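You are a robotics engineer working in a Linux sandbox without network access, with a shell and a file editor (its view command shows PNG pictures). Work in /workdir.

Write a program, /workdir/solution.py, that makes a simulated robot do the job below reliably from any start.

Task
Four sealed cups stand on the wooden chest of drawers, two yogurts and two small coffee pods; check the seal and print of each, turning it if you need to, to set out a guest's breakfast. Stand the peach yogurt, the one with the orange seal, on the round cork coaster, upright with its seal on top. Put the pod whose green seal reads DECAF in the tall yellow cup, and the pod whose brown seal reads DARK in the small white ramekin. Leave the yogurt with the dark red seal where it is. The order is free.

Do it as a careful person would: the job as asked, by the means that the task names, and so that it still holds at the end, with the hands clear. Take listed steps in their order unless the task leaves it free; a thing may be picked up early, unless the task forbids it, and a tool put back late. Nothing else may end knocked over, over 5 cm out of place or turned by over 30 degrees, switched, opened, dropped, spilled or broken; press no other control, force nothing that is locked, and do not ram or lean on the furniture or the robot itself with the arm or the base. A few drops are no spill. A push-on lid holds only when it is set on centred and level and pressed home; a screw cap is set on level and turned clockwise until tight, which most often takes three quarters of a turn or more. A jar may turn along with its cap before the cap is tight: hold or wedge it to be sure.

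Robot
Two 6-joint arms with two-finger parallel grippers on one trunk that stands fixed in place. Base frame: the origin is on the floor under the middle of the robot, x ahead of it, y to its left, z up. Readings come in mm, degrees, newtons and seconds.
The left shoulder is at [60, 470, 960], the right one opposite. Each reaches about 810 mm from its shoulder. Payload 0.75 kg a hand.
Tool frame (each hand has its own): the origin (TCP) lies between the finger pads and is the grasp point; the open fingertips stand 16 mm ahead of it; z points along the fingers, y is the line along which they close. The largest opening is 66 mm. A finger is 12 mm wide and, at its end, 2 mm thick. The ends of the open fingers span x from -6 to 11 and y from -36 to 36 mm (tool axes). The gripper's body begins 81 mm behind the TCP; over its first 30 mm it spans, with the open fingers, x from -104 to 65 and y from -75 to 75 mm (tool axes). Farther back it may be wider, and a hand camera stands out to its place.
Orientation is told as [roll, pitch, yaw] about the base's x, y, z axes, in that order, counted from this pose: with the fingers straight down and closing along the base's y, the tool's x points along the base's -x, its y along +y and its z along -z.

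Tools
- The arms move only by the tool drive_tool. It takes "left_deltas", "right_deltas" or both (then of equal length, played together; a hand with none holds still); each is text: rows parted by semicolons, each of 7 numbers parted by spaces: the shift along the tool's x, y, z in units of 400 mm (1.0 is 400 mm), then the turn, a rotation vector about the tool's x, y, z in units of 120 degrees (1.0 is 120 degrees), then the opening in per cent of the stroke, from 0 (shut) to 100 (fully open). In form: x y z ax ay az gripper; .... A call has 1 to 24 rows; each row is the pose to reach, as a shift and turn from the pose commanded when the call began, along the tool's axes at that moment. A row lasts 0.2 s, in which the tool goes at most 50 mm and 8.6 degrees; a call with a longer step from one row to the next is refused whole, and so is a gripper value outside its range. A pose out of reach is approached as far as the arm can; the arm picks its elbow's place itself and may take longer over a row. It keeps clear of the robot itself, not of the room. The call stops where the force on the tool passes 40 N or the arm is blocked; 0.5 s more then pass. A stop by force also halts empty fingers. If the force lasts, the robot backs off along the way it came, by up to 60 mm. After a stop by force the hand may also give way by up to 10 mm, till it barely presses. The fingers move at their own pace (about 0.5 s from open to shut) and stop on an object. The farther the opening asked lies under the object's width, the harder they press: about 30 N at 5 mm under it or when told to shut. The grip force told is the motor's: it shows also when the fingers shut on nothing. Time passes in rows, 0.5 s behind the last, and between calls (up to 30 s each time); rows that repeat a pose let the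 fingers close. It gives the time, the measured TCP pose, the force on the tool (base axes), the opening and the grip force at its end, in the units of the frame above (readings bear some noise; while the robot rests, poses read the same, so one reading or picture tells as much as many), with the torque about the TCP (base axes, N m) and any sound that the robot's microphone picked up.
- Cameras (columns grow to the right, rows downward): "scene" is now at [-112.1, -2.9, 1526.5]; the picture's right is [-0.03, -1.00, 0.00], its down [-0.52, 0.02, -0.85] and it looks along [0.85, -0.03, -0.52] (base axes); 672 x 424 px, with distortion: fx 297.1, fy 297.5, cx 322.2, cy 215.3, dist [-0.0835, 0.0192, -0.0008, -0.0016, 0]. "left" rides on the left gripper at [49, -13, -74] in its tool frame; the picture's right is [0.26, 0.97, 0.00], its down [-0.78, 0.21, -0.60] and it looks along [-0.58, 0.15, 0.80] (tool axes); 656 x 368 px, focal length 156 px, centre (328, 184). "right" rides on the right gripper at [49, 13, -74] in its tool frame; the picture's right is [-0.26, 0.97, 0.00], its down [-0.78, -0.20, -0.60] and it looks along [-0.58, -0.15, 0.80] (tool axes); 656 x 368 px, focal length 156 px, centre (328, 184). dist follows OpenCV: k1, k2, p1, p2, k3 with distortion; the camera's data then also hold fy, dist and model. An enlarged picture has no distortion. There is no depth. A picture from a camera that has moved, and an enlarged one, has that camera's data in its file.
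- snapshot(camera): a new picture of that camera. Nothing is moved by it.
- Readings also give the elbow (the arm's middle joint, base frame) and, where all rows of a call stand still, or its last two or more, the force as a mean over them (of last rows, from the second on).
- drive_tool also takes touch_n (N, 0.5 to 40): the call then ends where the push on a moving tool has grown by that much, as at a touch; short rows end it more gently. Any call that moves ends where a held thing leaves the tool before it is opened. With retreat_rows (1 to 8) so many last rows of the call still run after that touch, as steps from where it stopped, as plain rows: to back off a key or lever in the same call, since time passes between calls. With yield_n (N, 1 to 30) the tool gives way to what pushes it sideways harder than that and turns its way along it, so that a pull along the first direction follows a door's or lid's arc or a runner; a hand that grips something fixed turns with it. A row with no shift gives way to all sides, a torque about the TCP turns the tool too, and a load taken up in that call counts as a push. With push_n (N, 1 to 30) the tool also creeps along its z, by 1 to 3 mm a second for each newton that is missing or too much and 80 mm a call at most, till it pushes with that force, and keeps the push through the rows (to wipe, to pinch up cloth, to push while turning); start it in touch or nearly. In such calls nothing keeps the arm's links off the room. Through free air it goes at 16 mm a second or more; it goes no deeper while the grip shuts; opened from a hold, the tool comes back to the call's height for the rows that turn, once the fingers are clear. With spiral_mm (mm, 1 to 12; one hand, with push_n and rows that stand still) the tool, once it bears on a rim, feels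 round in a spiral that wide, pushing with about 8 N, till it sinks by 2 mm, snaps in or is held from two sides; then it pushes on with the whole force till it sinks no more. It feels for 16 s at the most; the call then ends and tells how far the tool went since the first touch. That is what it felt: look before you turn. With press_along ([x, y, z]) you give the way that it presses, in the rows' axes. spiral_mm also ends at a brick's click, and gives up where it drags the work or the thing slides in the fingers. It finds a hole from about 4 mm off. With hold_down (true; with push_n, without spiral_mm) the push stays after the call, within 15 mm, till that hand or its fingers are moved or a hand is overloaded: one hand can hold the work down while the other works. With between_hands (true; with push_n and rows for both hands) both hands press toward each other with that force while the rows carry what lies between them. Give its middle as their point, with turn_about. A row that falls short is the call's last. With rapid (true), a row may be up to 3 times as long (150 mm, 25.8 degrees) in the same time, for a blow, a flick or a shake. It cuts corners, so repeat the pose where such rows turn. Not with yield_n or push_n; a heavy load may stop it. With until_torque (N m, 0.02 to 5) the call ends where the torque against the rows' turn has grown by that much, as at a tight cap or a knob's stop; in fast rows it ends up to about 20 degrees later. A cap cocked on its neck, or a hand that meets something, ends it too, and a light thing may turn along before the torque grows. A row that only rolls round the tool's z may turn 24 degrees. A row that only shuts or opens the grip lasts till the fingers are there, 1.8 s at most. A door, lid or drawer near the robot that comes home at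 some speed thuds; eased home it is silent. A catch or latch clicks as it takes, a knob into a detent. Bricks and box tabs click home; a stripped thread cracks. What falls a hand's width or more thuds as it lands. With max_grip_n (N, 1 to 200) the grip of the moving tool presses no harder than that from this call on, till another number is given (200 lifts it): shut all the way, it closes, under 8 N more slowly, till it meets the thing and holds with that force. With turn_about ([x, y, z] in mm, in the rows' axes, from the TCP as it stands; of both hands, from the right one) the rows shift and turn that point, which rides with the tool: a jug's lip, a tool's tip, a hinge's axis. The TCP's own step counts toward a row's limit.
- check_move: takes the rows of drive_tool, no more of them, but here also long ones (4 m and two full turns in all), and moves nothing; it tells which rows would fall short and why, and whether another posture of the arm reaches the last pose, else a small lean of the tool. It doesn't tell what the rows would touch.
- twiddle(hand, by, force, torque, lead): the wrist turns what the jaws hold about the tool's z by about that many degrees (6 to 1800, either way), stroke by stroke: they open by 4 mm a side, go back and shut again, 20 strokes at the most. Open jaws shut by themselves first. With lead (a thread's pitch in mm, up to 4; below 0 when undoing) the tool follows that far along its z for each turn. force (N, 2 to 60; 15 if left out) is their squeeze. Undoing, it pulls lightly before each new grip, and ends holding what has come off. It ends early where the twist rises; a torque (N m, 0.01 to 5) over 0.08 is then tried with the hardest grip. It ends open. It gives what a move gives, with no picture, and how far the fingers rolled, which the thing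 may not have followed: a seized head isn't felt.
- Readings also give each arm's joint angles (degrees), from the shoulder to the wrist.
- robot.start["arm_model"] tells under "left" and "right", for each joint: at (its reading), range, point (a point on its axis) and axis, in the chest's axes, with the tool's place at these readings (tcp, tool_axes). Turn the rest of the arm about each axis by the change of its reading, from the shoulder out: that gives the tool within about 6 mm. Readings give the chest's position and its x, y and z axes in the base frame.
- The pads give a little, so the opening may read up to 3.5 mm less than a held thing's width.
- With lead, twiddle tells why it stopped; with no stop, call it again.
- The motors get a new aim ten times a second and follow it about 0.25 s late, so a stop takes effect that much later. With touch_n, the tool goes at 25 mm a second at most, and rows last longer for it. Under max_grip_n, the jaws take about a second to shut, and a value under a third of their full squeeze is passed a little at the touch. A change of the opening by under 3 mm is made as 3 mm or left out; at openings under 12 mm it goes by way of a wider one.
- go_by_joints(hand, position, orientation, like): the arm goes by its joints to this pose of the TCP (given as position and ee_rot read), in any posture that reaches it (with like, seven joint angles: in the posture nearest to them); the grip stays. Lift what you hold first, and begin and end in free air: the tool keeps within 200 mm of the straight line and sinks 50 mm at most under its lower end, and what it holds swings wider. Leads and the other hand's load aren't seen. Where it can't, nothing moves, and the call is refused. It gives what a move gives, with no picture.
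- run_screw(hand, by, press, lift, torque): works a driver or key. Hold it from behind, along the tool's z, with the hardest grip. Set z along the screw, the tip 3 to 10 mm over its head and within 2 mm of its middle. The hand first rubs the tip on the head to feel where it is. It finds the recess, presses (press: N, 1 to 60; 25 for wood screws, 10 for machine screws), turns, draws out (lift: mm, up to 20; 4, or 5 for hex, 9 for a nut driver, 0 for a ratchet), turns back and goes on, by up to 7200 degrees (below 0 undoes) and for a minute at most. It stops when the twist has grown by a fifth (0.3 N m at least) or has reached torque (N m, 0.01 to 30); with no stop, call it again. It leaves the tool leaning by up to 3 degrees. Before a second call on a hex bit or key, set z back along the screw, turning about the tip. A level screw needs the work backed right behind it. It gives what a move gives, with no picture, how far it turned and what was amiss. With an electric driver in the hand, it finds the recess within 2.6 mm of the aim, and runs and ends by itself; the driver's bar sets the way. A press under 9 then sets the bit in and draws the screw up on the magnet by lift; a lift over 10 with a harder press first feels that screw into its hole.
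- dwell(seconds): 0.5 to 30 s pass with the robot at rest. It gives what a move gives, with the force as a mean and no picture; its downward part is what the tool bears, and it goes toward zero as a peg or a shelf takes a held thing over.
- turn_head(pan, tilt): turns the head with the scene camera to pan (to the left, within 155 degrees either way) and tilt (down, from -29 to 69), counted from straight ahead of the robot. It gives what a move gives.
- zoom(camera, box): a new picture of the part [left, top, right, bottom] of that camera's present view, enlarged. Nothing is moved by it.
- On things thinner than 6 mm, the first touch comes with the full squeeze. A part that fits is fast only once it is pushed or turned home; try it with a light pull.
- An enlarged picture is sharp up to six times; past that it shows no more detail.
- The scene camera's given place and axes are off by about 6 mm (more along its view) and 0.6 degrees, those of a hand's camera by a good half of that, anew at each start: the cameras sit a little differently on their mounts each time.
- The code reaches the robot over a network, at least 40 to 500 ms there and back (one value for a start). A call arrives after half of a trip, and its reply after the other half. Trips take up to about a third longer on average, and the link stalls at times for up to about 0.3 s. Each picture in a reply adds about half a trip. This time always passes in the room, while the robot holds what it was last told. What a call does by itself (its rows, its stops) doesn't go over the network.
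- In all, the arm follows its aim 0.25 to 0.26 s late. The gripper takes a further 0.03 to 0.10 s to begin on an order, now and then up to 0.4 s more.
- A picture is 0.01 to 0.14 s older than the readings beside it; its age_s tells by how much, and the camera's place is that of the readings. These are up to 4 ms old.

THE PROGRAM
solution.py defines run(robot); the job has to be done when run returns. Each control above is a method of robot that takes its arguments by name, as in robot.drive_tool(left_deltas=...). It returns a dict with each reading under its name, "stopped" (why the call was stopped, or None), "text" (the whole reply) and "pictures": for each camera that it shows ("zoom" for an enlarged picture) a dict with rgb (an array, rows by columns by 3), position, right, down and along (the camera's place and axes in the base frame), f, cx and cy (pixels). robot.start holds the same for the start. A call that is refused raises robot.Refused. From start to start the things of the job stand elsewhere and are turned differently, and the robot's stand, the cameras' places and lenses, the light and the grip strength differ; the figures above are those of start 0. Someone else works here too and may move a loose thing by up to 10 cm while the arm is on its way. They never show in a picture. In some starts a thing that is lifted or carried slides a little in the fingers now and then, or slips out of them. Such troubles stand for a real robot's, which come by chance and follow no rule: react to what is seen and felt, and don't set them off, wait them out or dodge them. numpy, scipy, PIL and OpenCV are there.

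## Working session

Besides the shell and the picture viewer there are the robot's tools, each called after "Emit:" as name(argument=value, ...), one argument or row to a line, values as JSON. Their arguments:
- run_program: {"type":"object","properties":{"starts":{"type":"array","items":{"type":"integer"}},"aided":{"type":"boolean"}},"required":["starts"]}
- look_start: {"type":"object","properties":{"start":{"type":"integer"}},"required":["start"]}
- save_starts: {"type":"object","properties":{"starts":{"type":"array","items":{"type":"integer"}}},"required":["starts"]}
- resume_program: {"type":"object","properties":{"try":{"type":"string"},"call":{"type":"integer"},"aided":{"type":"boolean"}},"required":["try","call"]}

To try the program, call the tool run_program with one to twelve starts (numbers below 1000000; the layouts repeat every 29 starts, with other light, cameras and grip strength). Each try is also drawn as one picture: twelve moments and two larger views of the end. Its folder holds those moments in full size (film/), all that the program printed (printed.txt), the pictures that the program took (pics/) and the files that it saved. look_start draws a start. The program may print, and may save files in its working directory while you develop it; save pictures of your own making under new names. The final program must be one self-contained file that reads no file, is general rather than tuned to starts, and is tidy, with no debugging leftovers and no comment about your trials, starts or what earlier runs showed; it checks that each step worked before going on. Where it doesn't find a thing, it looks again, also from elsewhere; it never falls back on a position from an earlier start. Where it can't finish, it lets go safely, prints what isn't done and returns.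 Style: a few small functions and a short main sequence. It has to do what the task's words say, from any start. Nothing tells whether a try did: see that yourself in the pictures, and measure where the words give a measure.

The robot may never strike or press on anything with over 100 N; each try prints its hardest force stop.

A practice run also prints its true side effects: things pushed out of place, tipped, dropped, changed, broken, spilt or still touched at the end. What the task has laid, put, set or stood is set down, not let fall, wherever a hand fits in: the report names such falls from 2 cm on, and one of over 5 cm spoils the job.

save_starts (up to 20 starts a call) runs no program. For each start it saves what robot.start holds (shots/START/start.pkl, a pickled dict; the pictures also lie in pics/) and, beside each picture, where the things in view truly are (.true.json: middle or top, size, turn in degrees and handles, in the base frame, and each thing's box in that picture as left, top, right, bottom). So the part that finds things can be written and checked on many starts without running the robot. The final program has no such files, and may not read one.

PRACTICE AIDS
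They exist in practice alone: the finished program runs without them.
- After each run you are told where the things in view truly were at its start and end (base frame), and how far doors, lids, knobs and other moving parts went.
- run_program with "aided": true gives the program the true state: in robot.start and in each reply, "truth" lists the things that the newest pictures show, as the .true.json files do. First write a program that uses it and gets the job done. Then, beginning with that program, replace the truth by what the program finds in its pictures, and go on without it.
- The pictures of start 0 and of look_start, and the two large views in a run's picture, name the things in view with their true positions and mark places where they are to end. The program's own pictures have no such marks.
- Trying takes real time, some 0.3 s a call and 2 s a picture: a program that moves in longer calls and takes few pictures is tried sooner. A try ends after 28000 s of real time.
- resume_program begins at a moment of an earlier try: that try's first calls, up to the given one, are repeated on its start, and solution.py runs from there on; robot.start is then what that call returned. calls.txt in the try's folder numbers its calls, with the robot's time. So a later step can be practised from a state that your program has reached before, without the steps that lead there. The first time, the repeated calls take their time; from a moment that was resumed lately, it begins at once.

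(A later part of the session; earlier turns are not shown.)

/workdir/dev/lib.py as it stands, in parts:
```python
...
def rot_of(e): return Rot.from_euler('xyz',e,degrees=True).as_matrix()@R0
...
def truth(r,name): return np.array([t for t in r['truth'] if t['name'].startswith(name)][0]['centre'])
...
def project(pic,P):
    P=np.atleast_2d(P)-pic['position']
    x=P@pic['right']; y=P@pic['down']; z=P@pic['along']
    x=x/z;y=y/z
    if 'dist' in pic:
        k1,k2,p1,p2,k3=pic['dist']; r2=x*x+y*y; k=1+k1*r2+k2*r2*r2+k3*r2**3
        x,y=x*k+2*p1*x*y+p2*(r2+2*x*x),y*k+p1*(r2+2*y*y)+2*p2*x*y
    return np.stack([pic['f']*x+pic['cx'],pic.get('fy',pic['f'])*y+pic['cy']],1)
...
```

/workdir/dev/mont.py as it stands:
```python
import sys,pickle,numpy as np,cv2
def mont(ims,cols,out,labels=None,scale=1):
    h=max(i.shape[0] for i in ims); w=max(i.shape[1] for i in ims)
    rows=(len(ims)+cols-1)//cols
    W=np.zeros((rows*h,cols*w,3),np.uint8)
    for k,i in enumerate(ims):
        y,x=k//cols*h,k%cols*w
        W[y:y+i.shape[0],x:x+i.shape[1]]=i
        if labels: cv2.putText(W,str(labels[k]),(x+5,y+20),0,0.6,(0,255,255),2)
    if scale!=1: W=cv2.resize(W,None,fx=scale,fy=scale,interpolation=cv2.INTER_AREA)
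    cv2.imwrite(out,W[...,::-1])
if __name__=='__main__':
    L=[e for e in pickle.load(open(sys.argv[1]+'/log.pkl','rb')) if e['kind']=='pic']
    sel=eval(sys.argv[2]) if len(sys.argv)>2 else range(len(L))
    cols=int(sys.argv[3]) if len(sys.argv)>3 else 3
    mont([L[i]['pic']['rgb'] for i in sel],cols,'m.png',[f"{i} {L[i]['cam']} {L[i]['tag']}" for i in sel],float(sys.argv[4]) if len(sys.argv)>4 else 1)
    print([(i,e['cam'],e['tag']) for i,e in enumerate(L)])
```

View /workdir/m1.png

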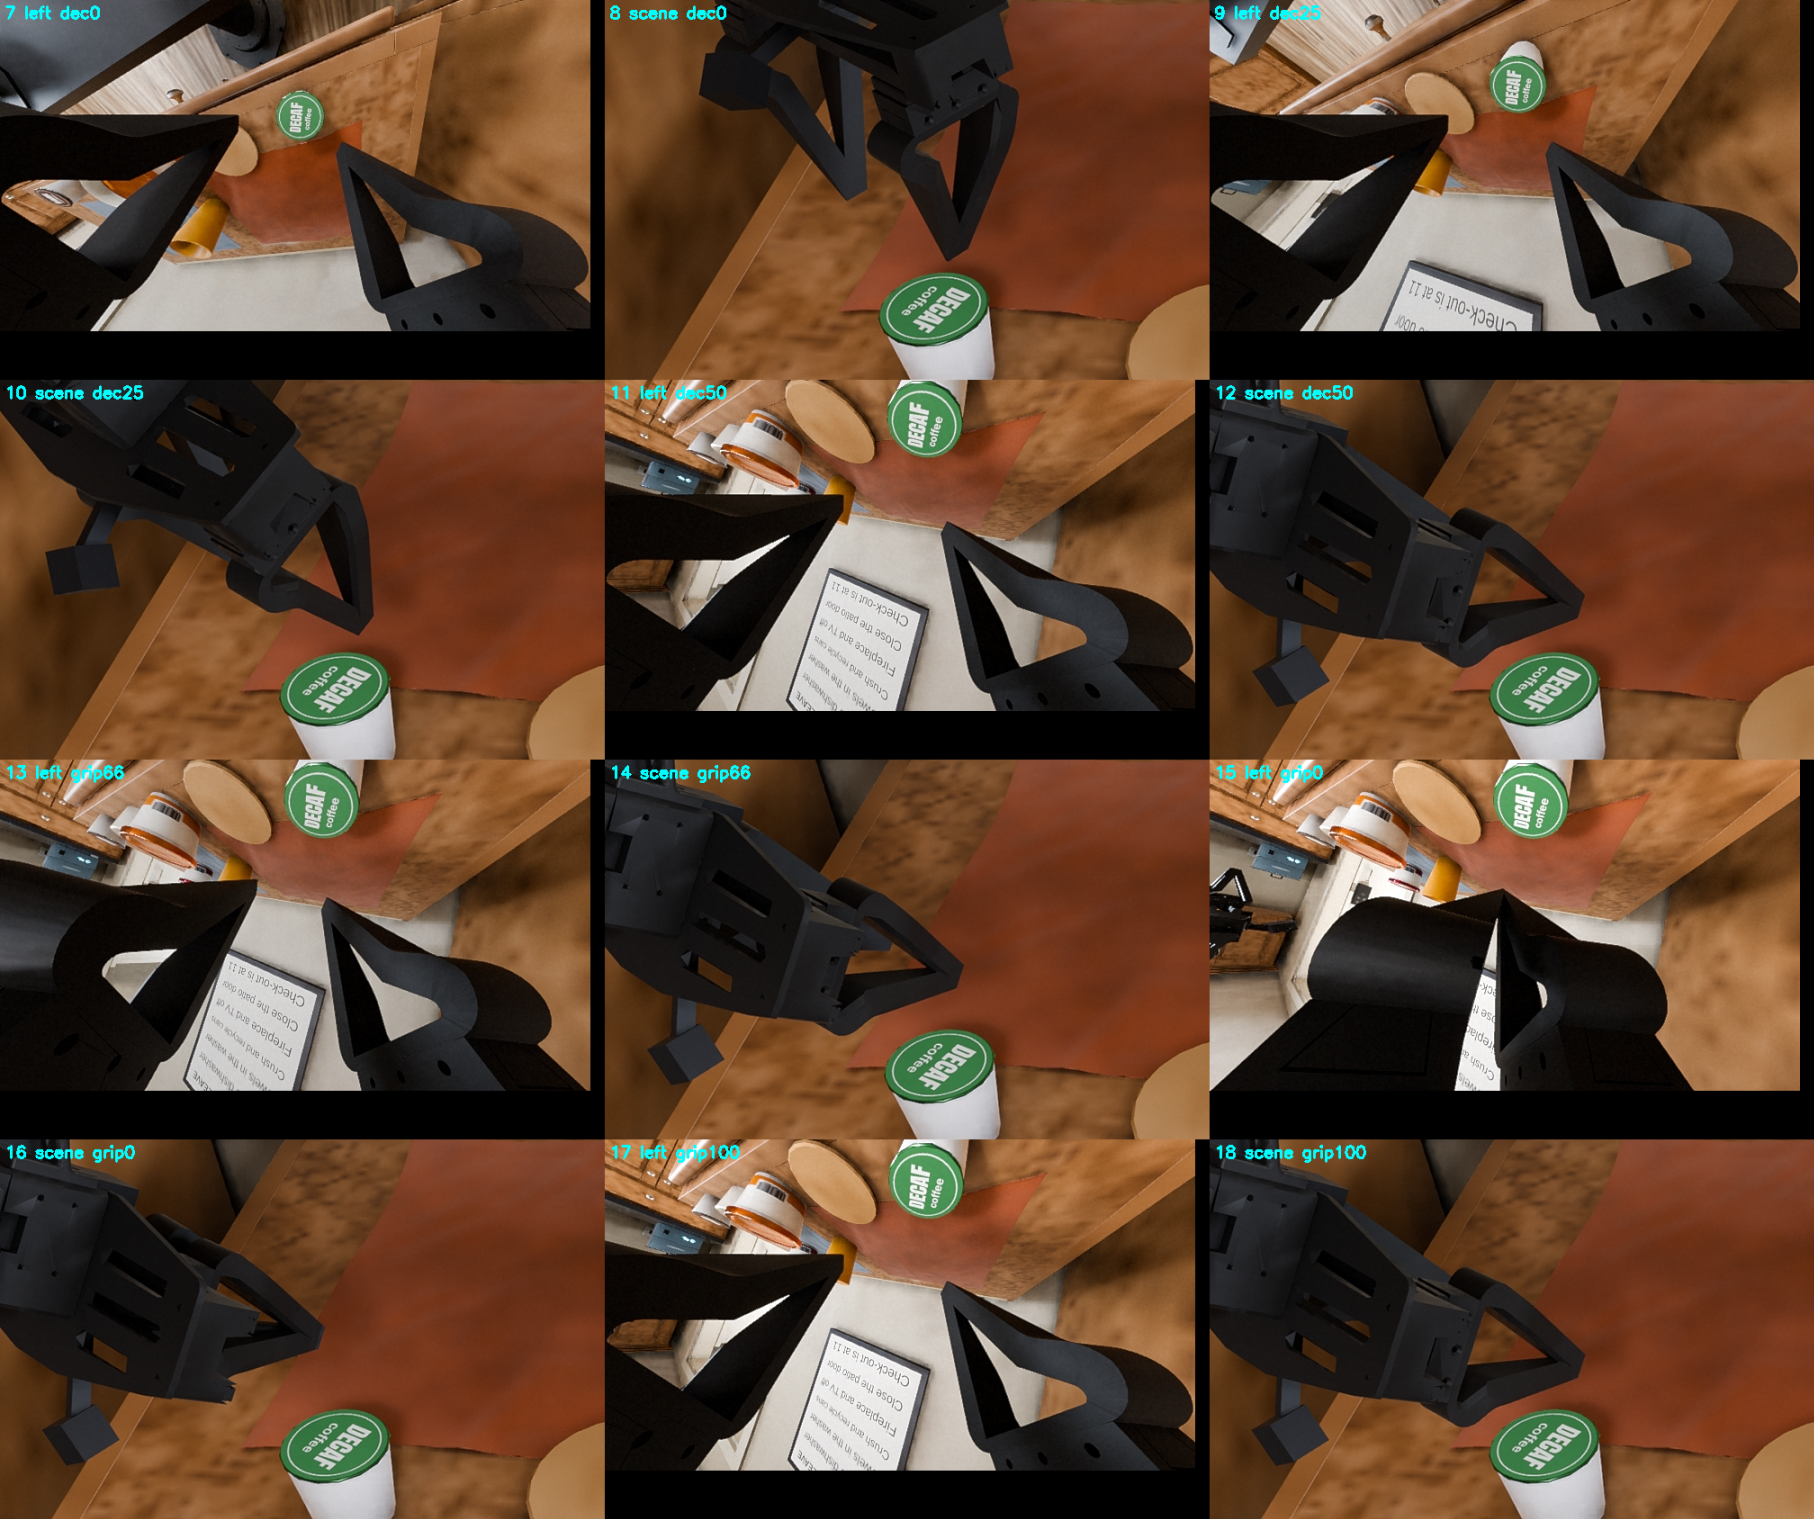

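View /workdir/m.png

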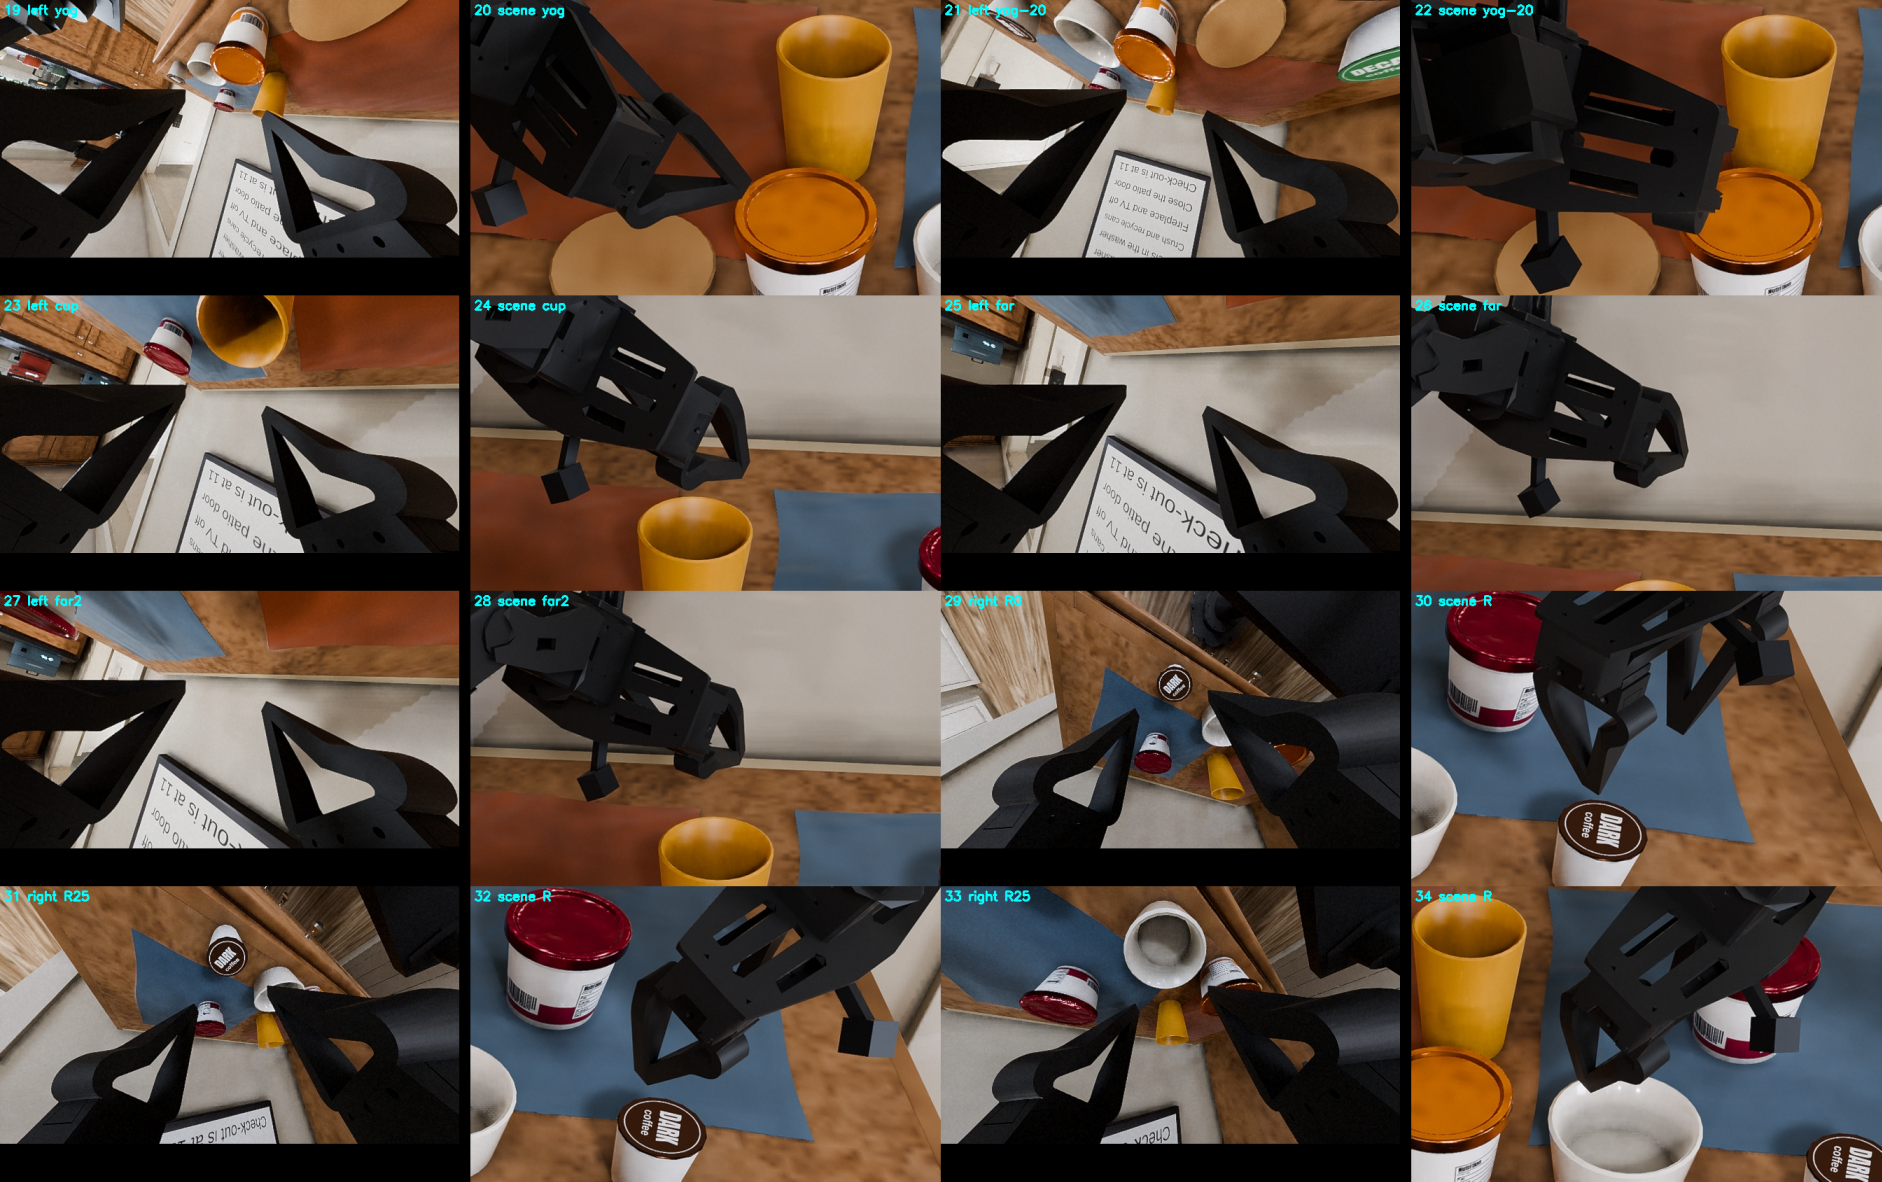

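```bash
cd /workdir; cat > dev/a1.py <<'E'
import sys; sys.path.insert(0,'dev')
from lib import *
from mont import mont
L=[e for e in pickle.load(open('runs/005_start0/log.pkl','rb')) if e['kind']=='pic']
ims=[]
for i in (17,13):
    e=L[i]; pic=e['pic']; r=e['r']
    R=rot_of(r['left_ee_rot']); p=np.array(r['left_position']); g=r['left_finger_gap']
    print(R.T@(pic['position']-p), R.T@pic['right'],R.T@pic['down'],R.T@pic['along'])
    im=(255*(pic['rgb']/255.)**0.5).astype(np.uint8); S=2.8
    im=cv2.resize(im,None,fx=S,fy=S,interpolation=cv2.INTER_CUBIC)
    for sy in (-1,1):
        for z in range(-50,21,10):
            P=np.array([[x,sy*g/2,z] for x in (-30,30)])
            uv=project(pic,p+P@R.T)*S
            cv2.line(im,*[tuple(int(v) for v in q) for q in uv],(0,255,0) if z else (255,0,0),1)
        for x in range(-30,31,10):
            P=np.array([[x,sy*g/2,z] for z in (-50,20)])
            uv=project(pic,p+P@R.T)*S
            cv2.line(im,*[tuple(int(v) for v in q) for q in uv],(0,255,0) if x else (255,0,0),1)
    ims.append(im[200:])
mont(ims,1,'m.png')
E
python3 dev/a1.py
```

```text
[ 48.69810972 -12.89990514 -72.8665668 ] [ 2.54592011e-01  9.66992750e-01 -1.68184889e-04] [-0.77606633  0.20422524 -0.59661943] [-0.57693852  0.15203285  0.80254879]
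[ 48.75886561 -12.92504573 -72.80725388] [ 2.54799738e-01  9.66947740e-01 -1.06137438e-04] [-0.77618935  0.20445879 -0.59643152] [-0.57663534  0.15213001  0.80277698]
```

View /workdir/m.png

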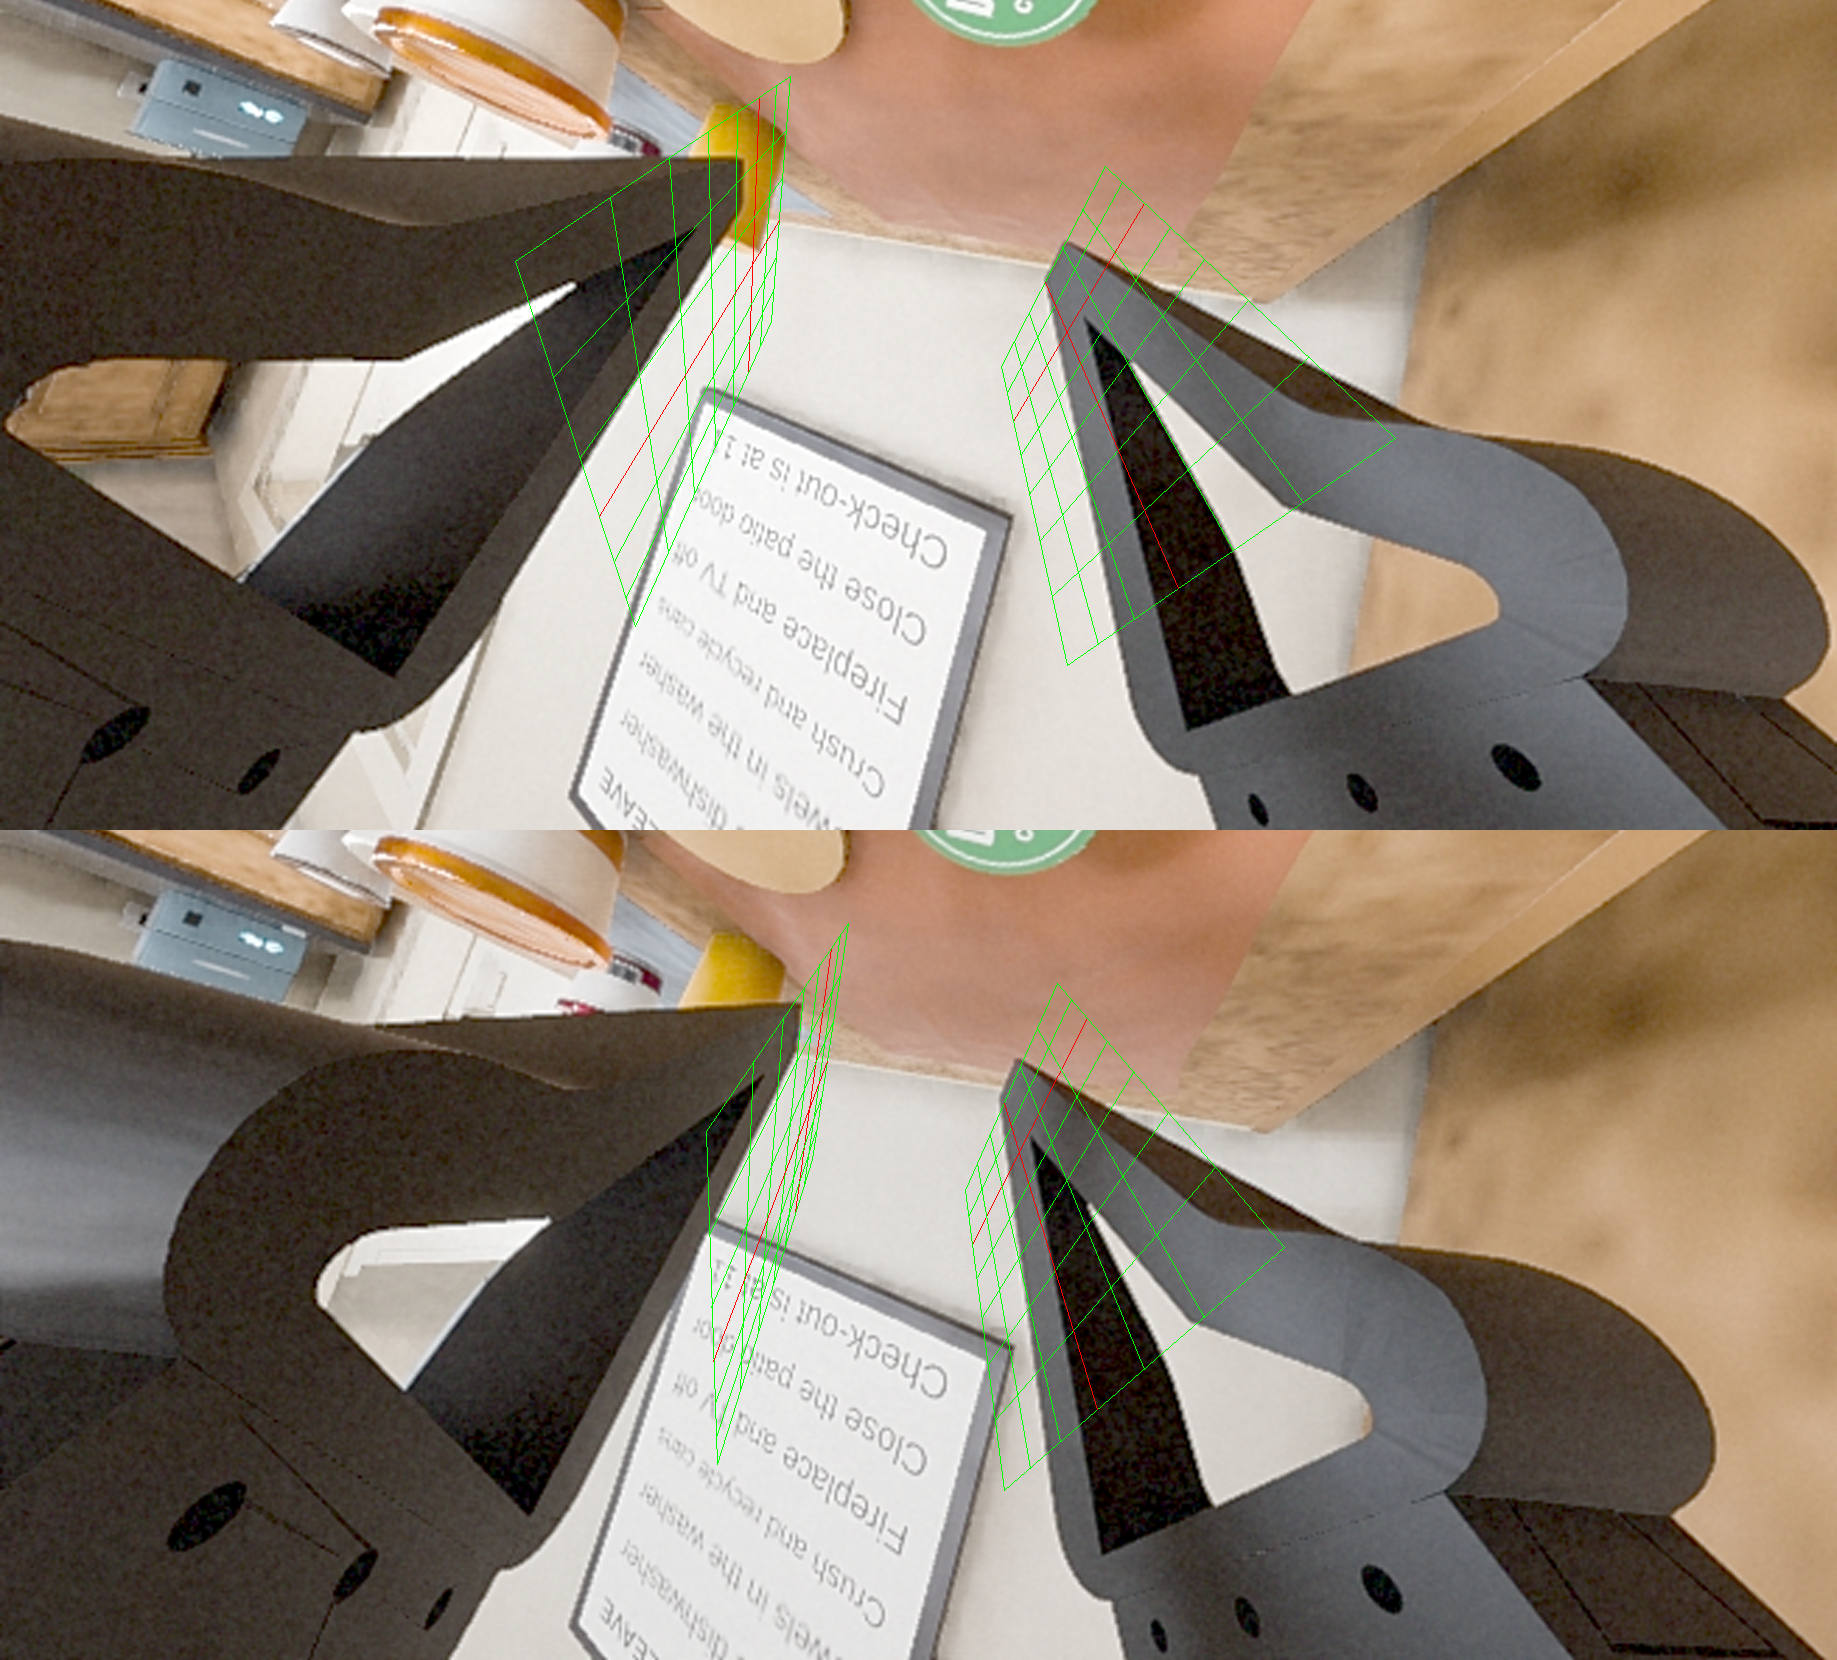

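```bash
cd /workdir; cat > dev/a2.py <<'E'
import numpy as np
C=np.array([48.7,-12.9,-72.85]); M=np.array([[.2547,.967,0],[-.7761,.2043,-.5965],[-.5768,.1521,.8027]])
def ray(u,v): u/=2.8; v=(v+200)/2.8; d=np.array([(u-328)/155.7,(v-184)/155.7,1])@M; return d/np.linalg.norm(d)
def tri(a,b,s):
    d1,d2=ray(*a),ray(b[0],b[1]-830); o1=C-[0,s*32.9,0]; o2=C-[0,s*21.95,0]
    t=np.linalg.lstsq(np.c_[d1,-d2],o2-o1,rcond=None)[0]
    return np.round((o1+t[0]*d1+o2+t[1]*d2)/2,1)
for n,a,b,s in [('A',(1067,243),(1018,1059),1),('B',(1046,282),(1001,1100),1),('apex',(1086,318),(1032,1136),1),('holebase+x',(1186,730),(1101,1554),1),('holebase-x',(1293,693),(1213,1506),1),('bend',(1310,412),(1222,1224),1),('bendin',(1283,503),(1195,1319),1),('base',(1197,773),(1112,1599),1),('outer',(1585,678),(1447,1492),1),('loop',(1628,600),(1487,1410),1),('loop2',(1829,630),(1715,1440),1),
  ('A',(743,158),(801,1002),-1),('B',(738,212),(799,1053),-1),('holebase',(394,677),(529,1514),-1),('apex',(695,227),(763,1075),-1)]:
    print(n,s,tri(a,b,s))
E
python3 dev/a2.py; python3 - <<'E'
import sys; sys.path.insert(0,'/workdir/dev')
from lib import *
from mont import mont
L=[e for e in pickle.load(open('/workdir/runs/005_start0/log.pkl','rb')) if e['kind']=='pic']
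ims=[]
for i in (8,12,30,32):
    e=L[i]; pic=e['pic']; r=e['r']; h='left' if i<29 else 'right'
    R=rot_of(r[h+'_ee_rot']); p=np.array(r[h+'_position']); g=r[h+'_finger_gap']
    im=(255*(pic['rgb']/255.)**0.5).astype(np.uint8).copy()
    for sy in (-1,1):
        P=np.array([[x,sy*g/2,z] for x,z in ((-6,-50),(-6,16),(11,16),(11,-50))])
        cv2.polylines(im,[project(pic,p+P@R.T).astype(np.int32)],False,(0,255,0) if sy<0 else (255,0,0),1)
    u=project(pic,p+R@[49,-13 if h=='left' else 13,-74])[0]; cv2.circle(im,(int(u[0]),int(u[1])),4,(255,255,0),-1)
    ims.append(im)
mont(ims,2,'/workdir/m.png',scale=1.2)
E
```

```text
A 1 [16.4 -5.5  8.2]
B 1 [ 5.1 -4.4 10.9]
apex 1 [ 9.  -2.7 -7.3]
holebase+x 1 [-10.1   1.9 -60.9]
holebase-x 1 [ -5.4  15.3 -57.4]
bend 1 [ 24.4   4.  -41.5]
bendin 1 [ 15.7   3.7 -47.1]
base 1 [-13.3   3.9 -64. ]
outer 1 [ 26.1   3.2 -64.5]
loop 1 [ 31.3   2.5 -62.1]
loop2 1 [ 31.1  21.9 -61.9]
A -1 [15.6 -5.8 11.7]
B -1 [ 9.3 -3.6  2.3]
holebase -1 [-11.3 -13.1 -60.7]
apex -1 [ 9.4 -7.3 -7.4]
```

View /workdir/m.png

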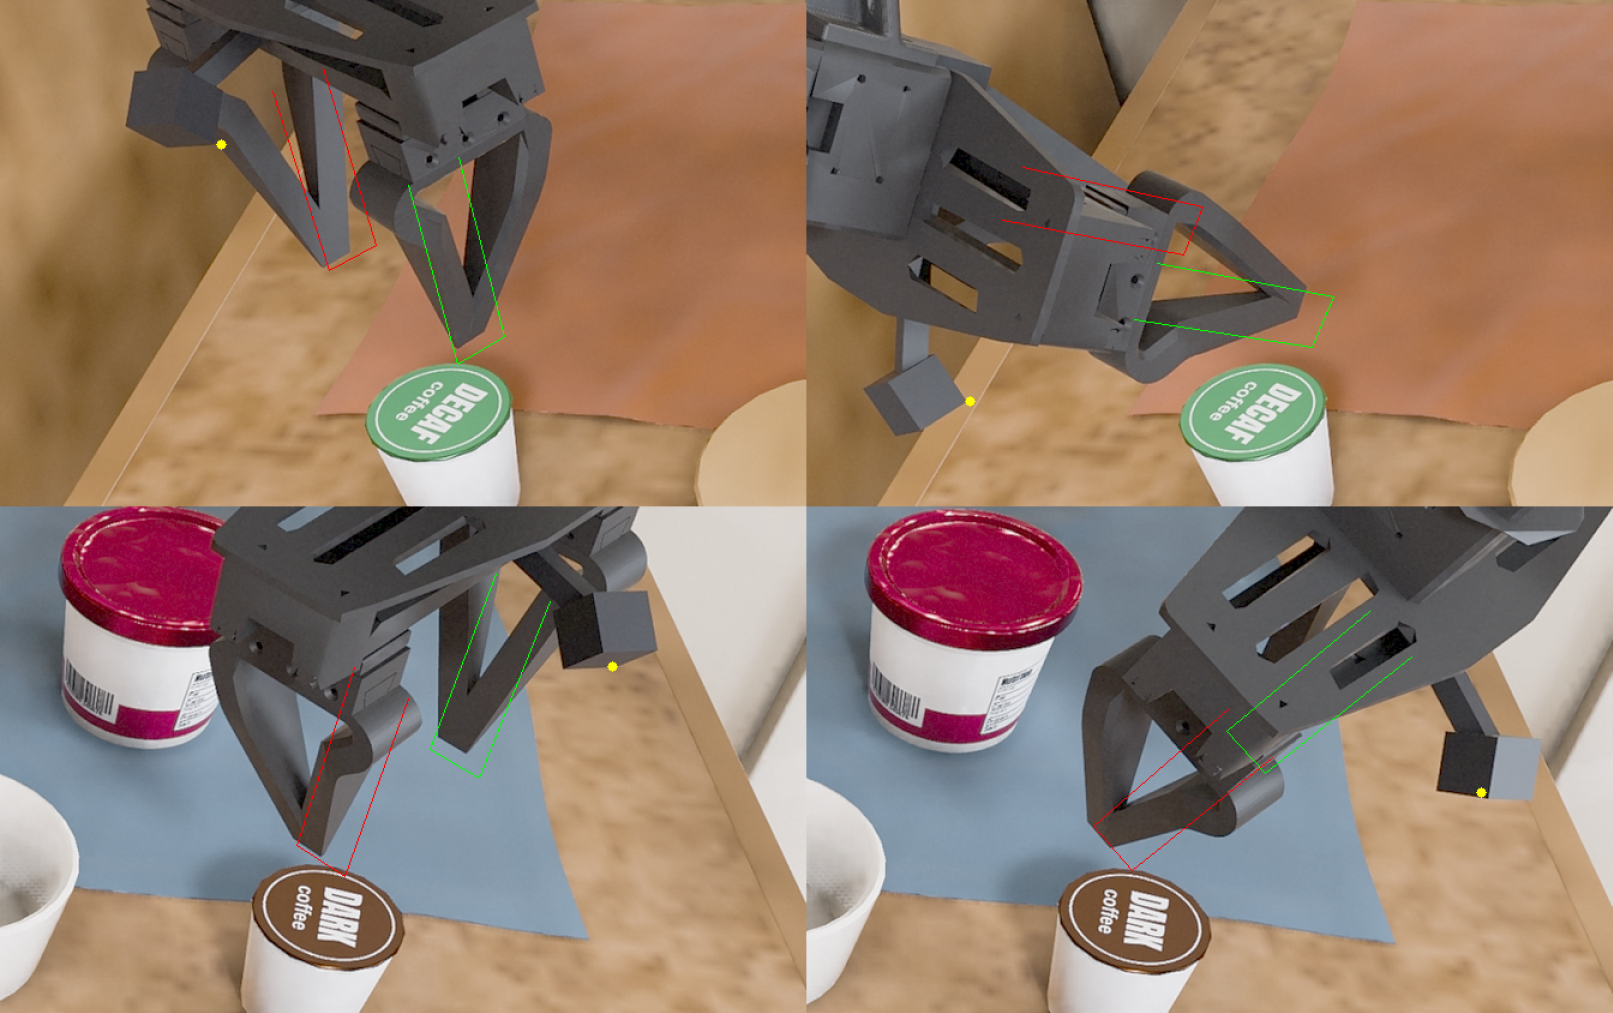

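```bash
cd /workdir; cat > dev/a3.py <<'E'
import sys; sys.path.insert(0,'dev')
from lib import *
from mont import mont
from scipy.optimize import least_squares
from scipy.ndimage import map_coordinates
L=[e for e in pickle.load(open('runs/005_start0/log.pkl','rb')) if e['kind']=='pic']
T={'truth':L[0]['truth']}
# params: rings (r,z,part), walls (r0,z0,r1,z1)
P=dict(yb=27.5,yt=35,yc=39,yz=57,yh=65.5,pb=18,pt=21,pr=22.5,ph=42,pw=19.7,cb=27,cr=34,ci=31.5,ch=86,rb=36,rr=42,ri=39,rh=41.5,kr=48,kh=7)
def curves(P):
    P=type('o',(),P)
    return dict(peach=([(P.yb,0.5,'near'),(P.yc,P.yz,'near'),(P.yc,P.yh,'far')],[(P.yb,0,P.yt,P.yz,0.1,0.6)]),
      decaf=([(P.pb,0.5,'near'),(P.pr,P.ph,'far'),(P.pr,P.ph-1,'near')],[(P.pb,0,P.pt,41,.1,.8)]),
      dark=([(P.pb,0.5,'near'),(P.pr,P.ph,'far'),(P.pr,P.ph-1,'near')],[(P.pb,0,P.pt,41,.1,.8)]),
      yellow=([(P.cb,1,'near'),(P.cr,P.ch,'far'),(P.ci,P.ch,'near')],[(P.cb,1,P.cr,P.ch,.1,.9)]),
      ramekin=([(P.rb,0.5,'near'),(P.rr,P.rh,'far'),(P.ri,P.rh,'near')],[(P.rb,0,P.rr,P.rh,.1,.9)]),
      cork=([(P.kr,P.kh,'far'),(P.kr,1,'near')],[]))
def pts(name,P,cam):
    c=truth(T,name).copy(); c[2]=1000
    rings,walls=curves(P)[name]; d=cam-c; a0=np.arctan2(d[1],d[0]); D=np.hypot(*d[:2]); out=[];tan=[]
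    for r,z,part in rings:
        a=a0+(0 if part=='near' else np.pi)+np.linspace(-1.25,1.25,30)
        out.append(c+np.c_[r*np.cos(a),r*np.sin(a),0*a+z]); tan.append(np.c_[-np.sin(a),np.cos(a),0*a])
    for r0,z0,r1,z1,f0,f1 in walls:
        k=(r1-r0)/(z1-z0); ph=np.arccos((r0+k*(d[2]-z0))/D); z=z0+(z1-z0)*np.linspace(f0,f1,15); r=r0+k*(z-z0)
        for a in (a0-ph,a0+ph):
            out.append(c+np.c_[r*np.cos(a),r*np.sin(a),z]); tan.append(np.tile([k*np.cos(a),k*np.sin(a),1],(15,1)))
    return np.vstack(out),np.vstack(tan)
def moved(pic,x):
    R=Rot.from_rotvec(x[3:6],degrees=True).as_matrix(); q=dict(pic); q['position']=pic['position']+x[:3]
    for k in ('right','down','along'): q[k]=R@pic[k]
    return q
views=list(zip(('peach','yellow','decaf','dark','ramekin','cork'),L[1:7]))
keys=[k for k in P if k not in('pw',)]
x=np.r_[np.zeros(6),[P[k] for k in keys]]; x0=x.copy()
def prof(im,uv,n,s):
    q=uv[:,None]+s[None,:,None]*n[:,None]
    v=np.stack([map_coordinates(im[...,c],[q[...,1]-.5,q[...,0]-.5],order=1,mode='nearest') for c in range(3)],-1)
    return np.linalg.norm(np.gradient(v,axis=1),axis=2)
ims=[cv2.GaussianBlur(cv2.cvtColor(e['pic']['rgb'],cv2.COLOR_RGB2LAB).astype(np.float32),(0,0),1) for n,e in views]
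# coarse shift
best=None
for a in np.arange(-1.5,1.5,.1):
  for b in np.arange(-1.5,1.5,.1):
    y=np.r_[0,0,0,0,a,b]; sc=0
    for (n,e),im in zip(views,ims):
        pic=moved(e['pic'],y); p,t=pts(n,P,pic['position']); uv=project(pic,p); d=project(pic,p+t)-uv; nn=d[:,::-1]*[1,-1]; nn/=np.linalg.norm(nn,axis=1)[:,None]
        sc+=np.minimum(prof(im,uv,nn,np.arange(-3,4.)).max(1),10).sum()
    if best is None or sc>best[0]: best=(sc,y)
x[:6]=best[1]; print(best)
for rng in (10,8,6,5,4,3,3):
    obs=[]
    for (n,e),im in zip(views,ims):
        pic=moved(e['pic'],x); p,t=pts(n,{**P,**dict(zip(keys,x[6:]))},pic['position']); uv=project(pic,p); d=project(pic,p+t)-uv; nn=d[:,::-1]*[1,-1]; nn/=np.linalg.norm(nn,axis=1)[:,None]
        s=np.arange(-rng,rng+.1,.25); g=prof(im,uv,nn,s); obs.append((uv+nn*s[g.argmax(1)][:,None],nn,g.max(1)>.5))
    def res(x):
        o=[(x-x0)*np.r_[[.1]*3,[.1]*3,[3 if k in('yc','yh','pr','ph','cr','ch','rr','rh','kr','kh') else .2 for k in keys]]]
        for (n,e),(q,nn,ok) in zip(views,obs):
            pic=moved(e['pic'],x); p,t=pts(n,{**P,**dict(zip(keys,x[6:]))},pic['position']); o.append((((project(pic,p)-q)*nn).sum(1))[ok])
        return np.concatenate(o)
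    r=least_squares(res,x,loss='soft_l1'); x=r.x
print(np.round(x[:6],2),dict(zip(keys,np.round(x[6:],1).tolist())),np.median(abs(r.fun)))
out=[]
for (n,e) in views:
    pic=moved(e['pic'],x); p,t=pts(n,{**P,**dict(zip(keys,x[6:]))},pic['position']); uv=project(pic,p); c=uv.mean(0).astype(int)
    im=cv2.resize(pic['rgb'],None,fx=2,fy=2,interpolation=cv2.INTER_CUBIC)
    for u in uv: cv2.circle(im,(int(2*u[0]),int(2*u[1])),1,(0,255,255),-1)
    out.append(im[max(0,2*c[1]-260):2*c[1]+260,2*c[0]-260:2*c[0]+260])
mont(out,3,'m.png')
E
python3 dev/a3.py
```

```text
(np.float32(6031.4907), array([ 0. ,  0. ,  0. ,  0. ,  0.3, -0.4]))
[-2.31 -7.13 -7.97  0.22 -0.26  0.14] {'yb': 27.9, 'yt': 34.8, 'yc': 37.9, 'yz': 55.2, 'yh': 63.7, 'pb': 17.3, 'pt': 23.1, 'pr': 21.6, 'ph': 40.7, 'cb': 26.2, 'cr': 33.6, 'ci': 32.7, 'ch': 85.4, 'rb': 36.2, 'rr': 41.7, 'ri': 38.9, 'rh': 40.4, 'kr': 47.3, 'kh': 5.4} 0.5026989481224429
```

View /workdir/m.png

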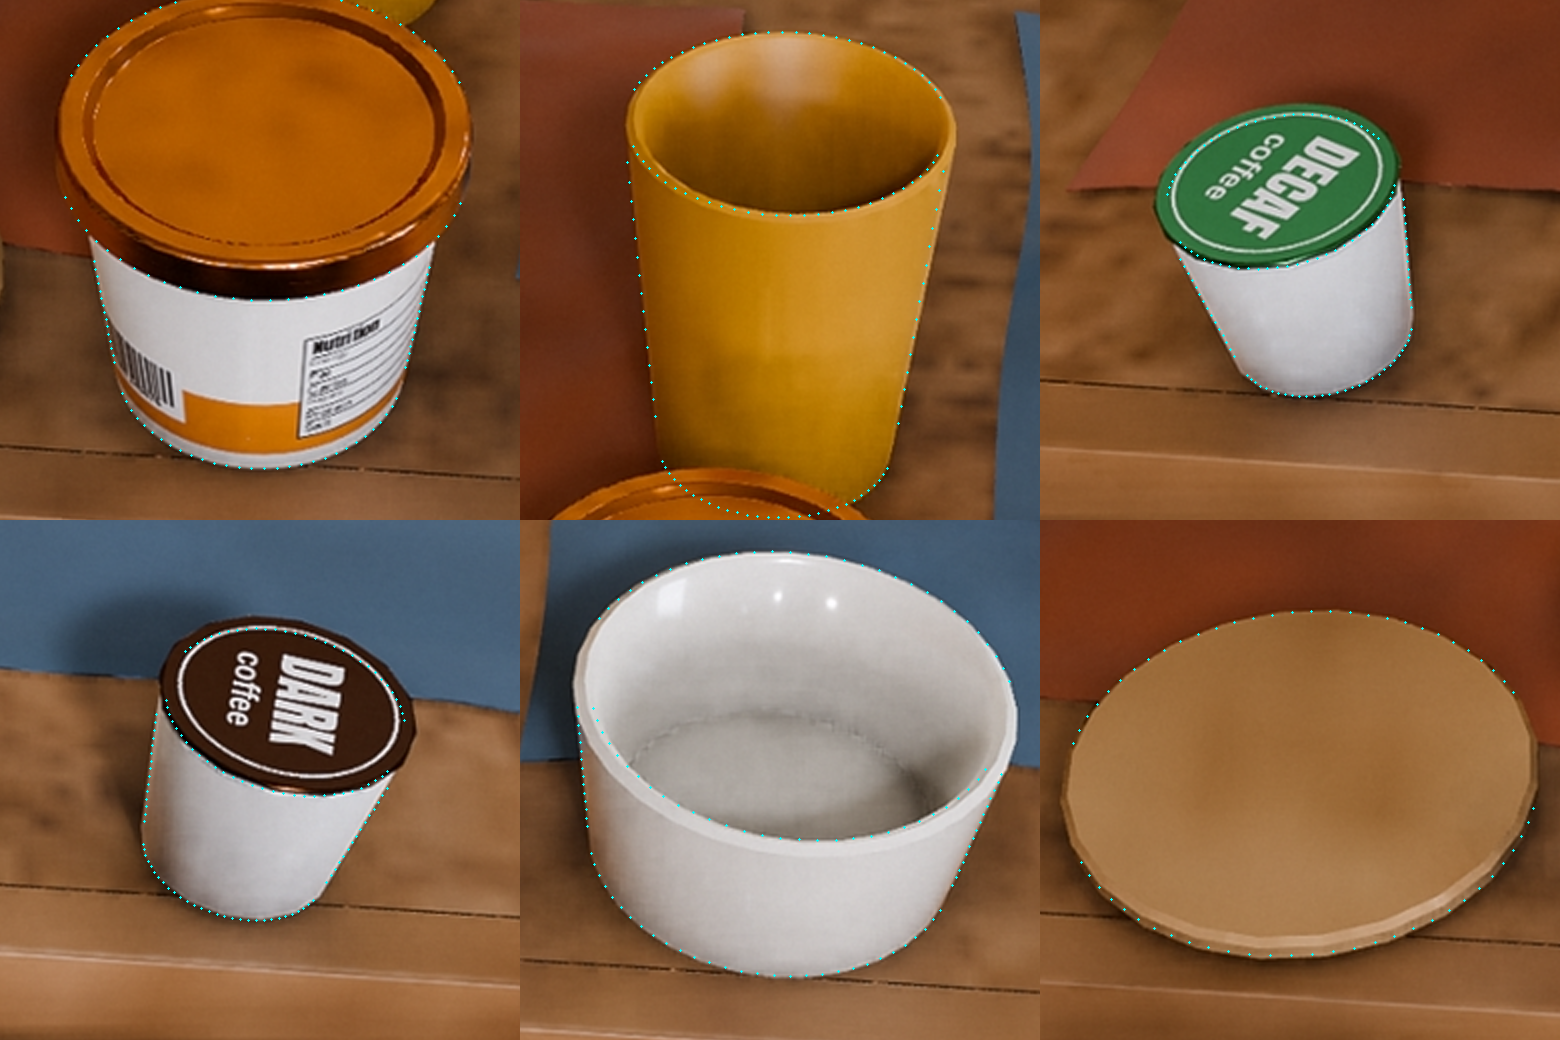

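```bash
cd /workdir; python3 - <<'E'
import sys,os; sys.path.insert(0,'/workdir/dev')
from lib import *
from mont import mont
ims=[];lab=[]
for s in range(8):
    st=pickle.load(open(f'shots/{s}/start.pkl','rb'))
    for h in ('left','right'):
        pic=st['pictures'][h]; R=rot_of(st[h+'_ee_rot']); p=np.array(st[h+'_position'])
        print(s,h,np.round(R.T@(pic['position']-p),1),np.round(R.T@pic['right'],3),np.round(R.T@pic['along'],3),pic['cx'],pic['cy'],pic['f'],'dist' in pic)
        im=(255*(pic['rgb']/255.)**0.6).astype(np.uint8)
        if h=='right': im=im[:,::-1]
        ims.append(im[80:340,100:560].copy()); lab.append(f'{s}{h}')
mont(ims,4,'m.png',lab,0.9)
E
```

```text
0 left [ 47.6 -13.2 -73.3] [ 0.255  0.967 -0.001] [-0.577  0.153  0.802] 328.0 184.0 155.7 False
0 right [ 49.6  13.5 -73.9] [-0.256  0.967 -0.001] [-0.578 -0.152  0.802] 328.0 184.0 155.7 False
1 left [ 49.3 -12.6 -73. ] [ 0.256  0.967 -0.001] [-0.577  0.153  0.802] 328.0 184.0 155.7 False
1 right [ 47.3  13.  -74.1] [-0.255  0.967 -0.   ] [-0.576 -0.152  0.803] 328.0 184.0 155.7 False
2 left [ 48.8 -11.8 -72.9] [ 0.255  0.967 -0.   ] [-0.576  0.152  0.803] 328.0 184.0 155.7 False
2 right [ 45.3  11.3 -71.1] [-0.257  0.966  0.001] [-0.576 -0.154  0.802] 328.0 184.0 155.7 False
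3 left [ 48.5 -13.7 -73.3] [ 0.256  0.967 -0.001] [-0.578  0.153  0.802] 328.0 184.0 155.7 False
3 right [ 48.9  13.7 -74. ] [-0.257  0.966  0.   ] [-0.576 -0.153  0.803] 328.0 184.0 155.7 False
4 left [ 48.5 -14.  -72.9] [ 0.255  0.967 -0.   ] [-0.578  0.152  0.802] 328.0 184.0 155.7 False
4 right [ 48.2  14.1 -73.8] [-0.258  0.966 -0.   ] [-0.577 -0.154  0.802] 328.0 184.0 155.7 False
5 left [ 47.8 -14.1 -72.5] [ 0.255  0.967 -0.001] [-0.576  0.153  0.803] 328.0 184.0 155.7 False
5 right [ 49.6  13.9 -74. ] [-0.256  0.967 -0.   ] [-0.575 -0.152  0.803] 328.0 184.0 155.7 False
6 left [ 48.5 -13.7 -73.3] [ 0.256  0.967 -0.001] [-0.578  0.153  0.802] 328.0 184.0 155.7 False
6 right [ 48.7  13.8 -73.9] [-0.257  0.967 -0.001] [-0.578 -0.153  0.801] 328.0 184.0 155.7 False
7 left [ 49.7 -12.1 -72.9] [ 0.256  0.967 -0.001] [-0.576  0.153  0.803] 328.0 184.0 155.7 False
7 right [ 47.7  12.1 -74.3] [-0.257  0.966 -0.   ] [-0.575 -0.153  0.803] 328.0 184.0 155.7 False
```

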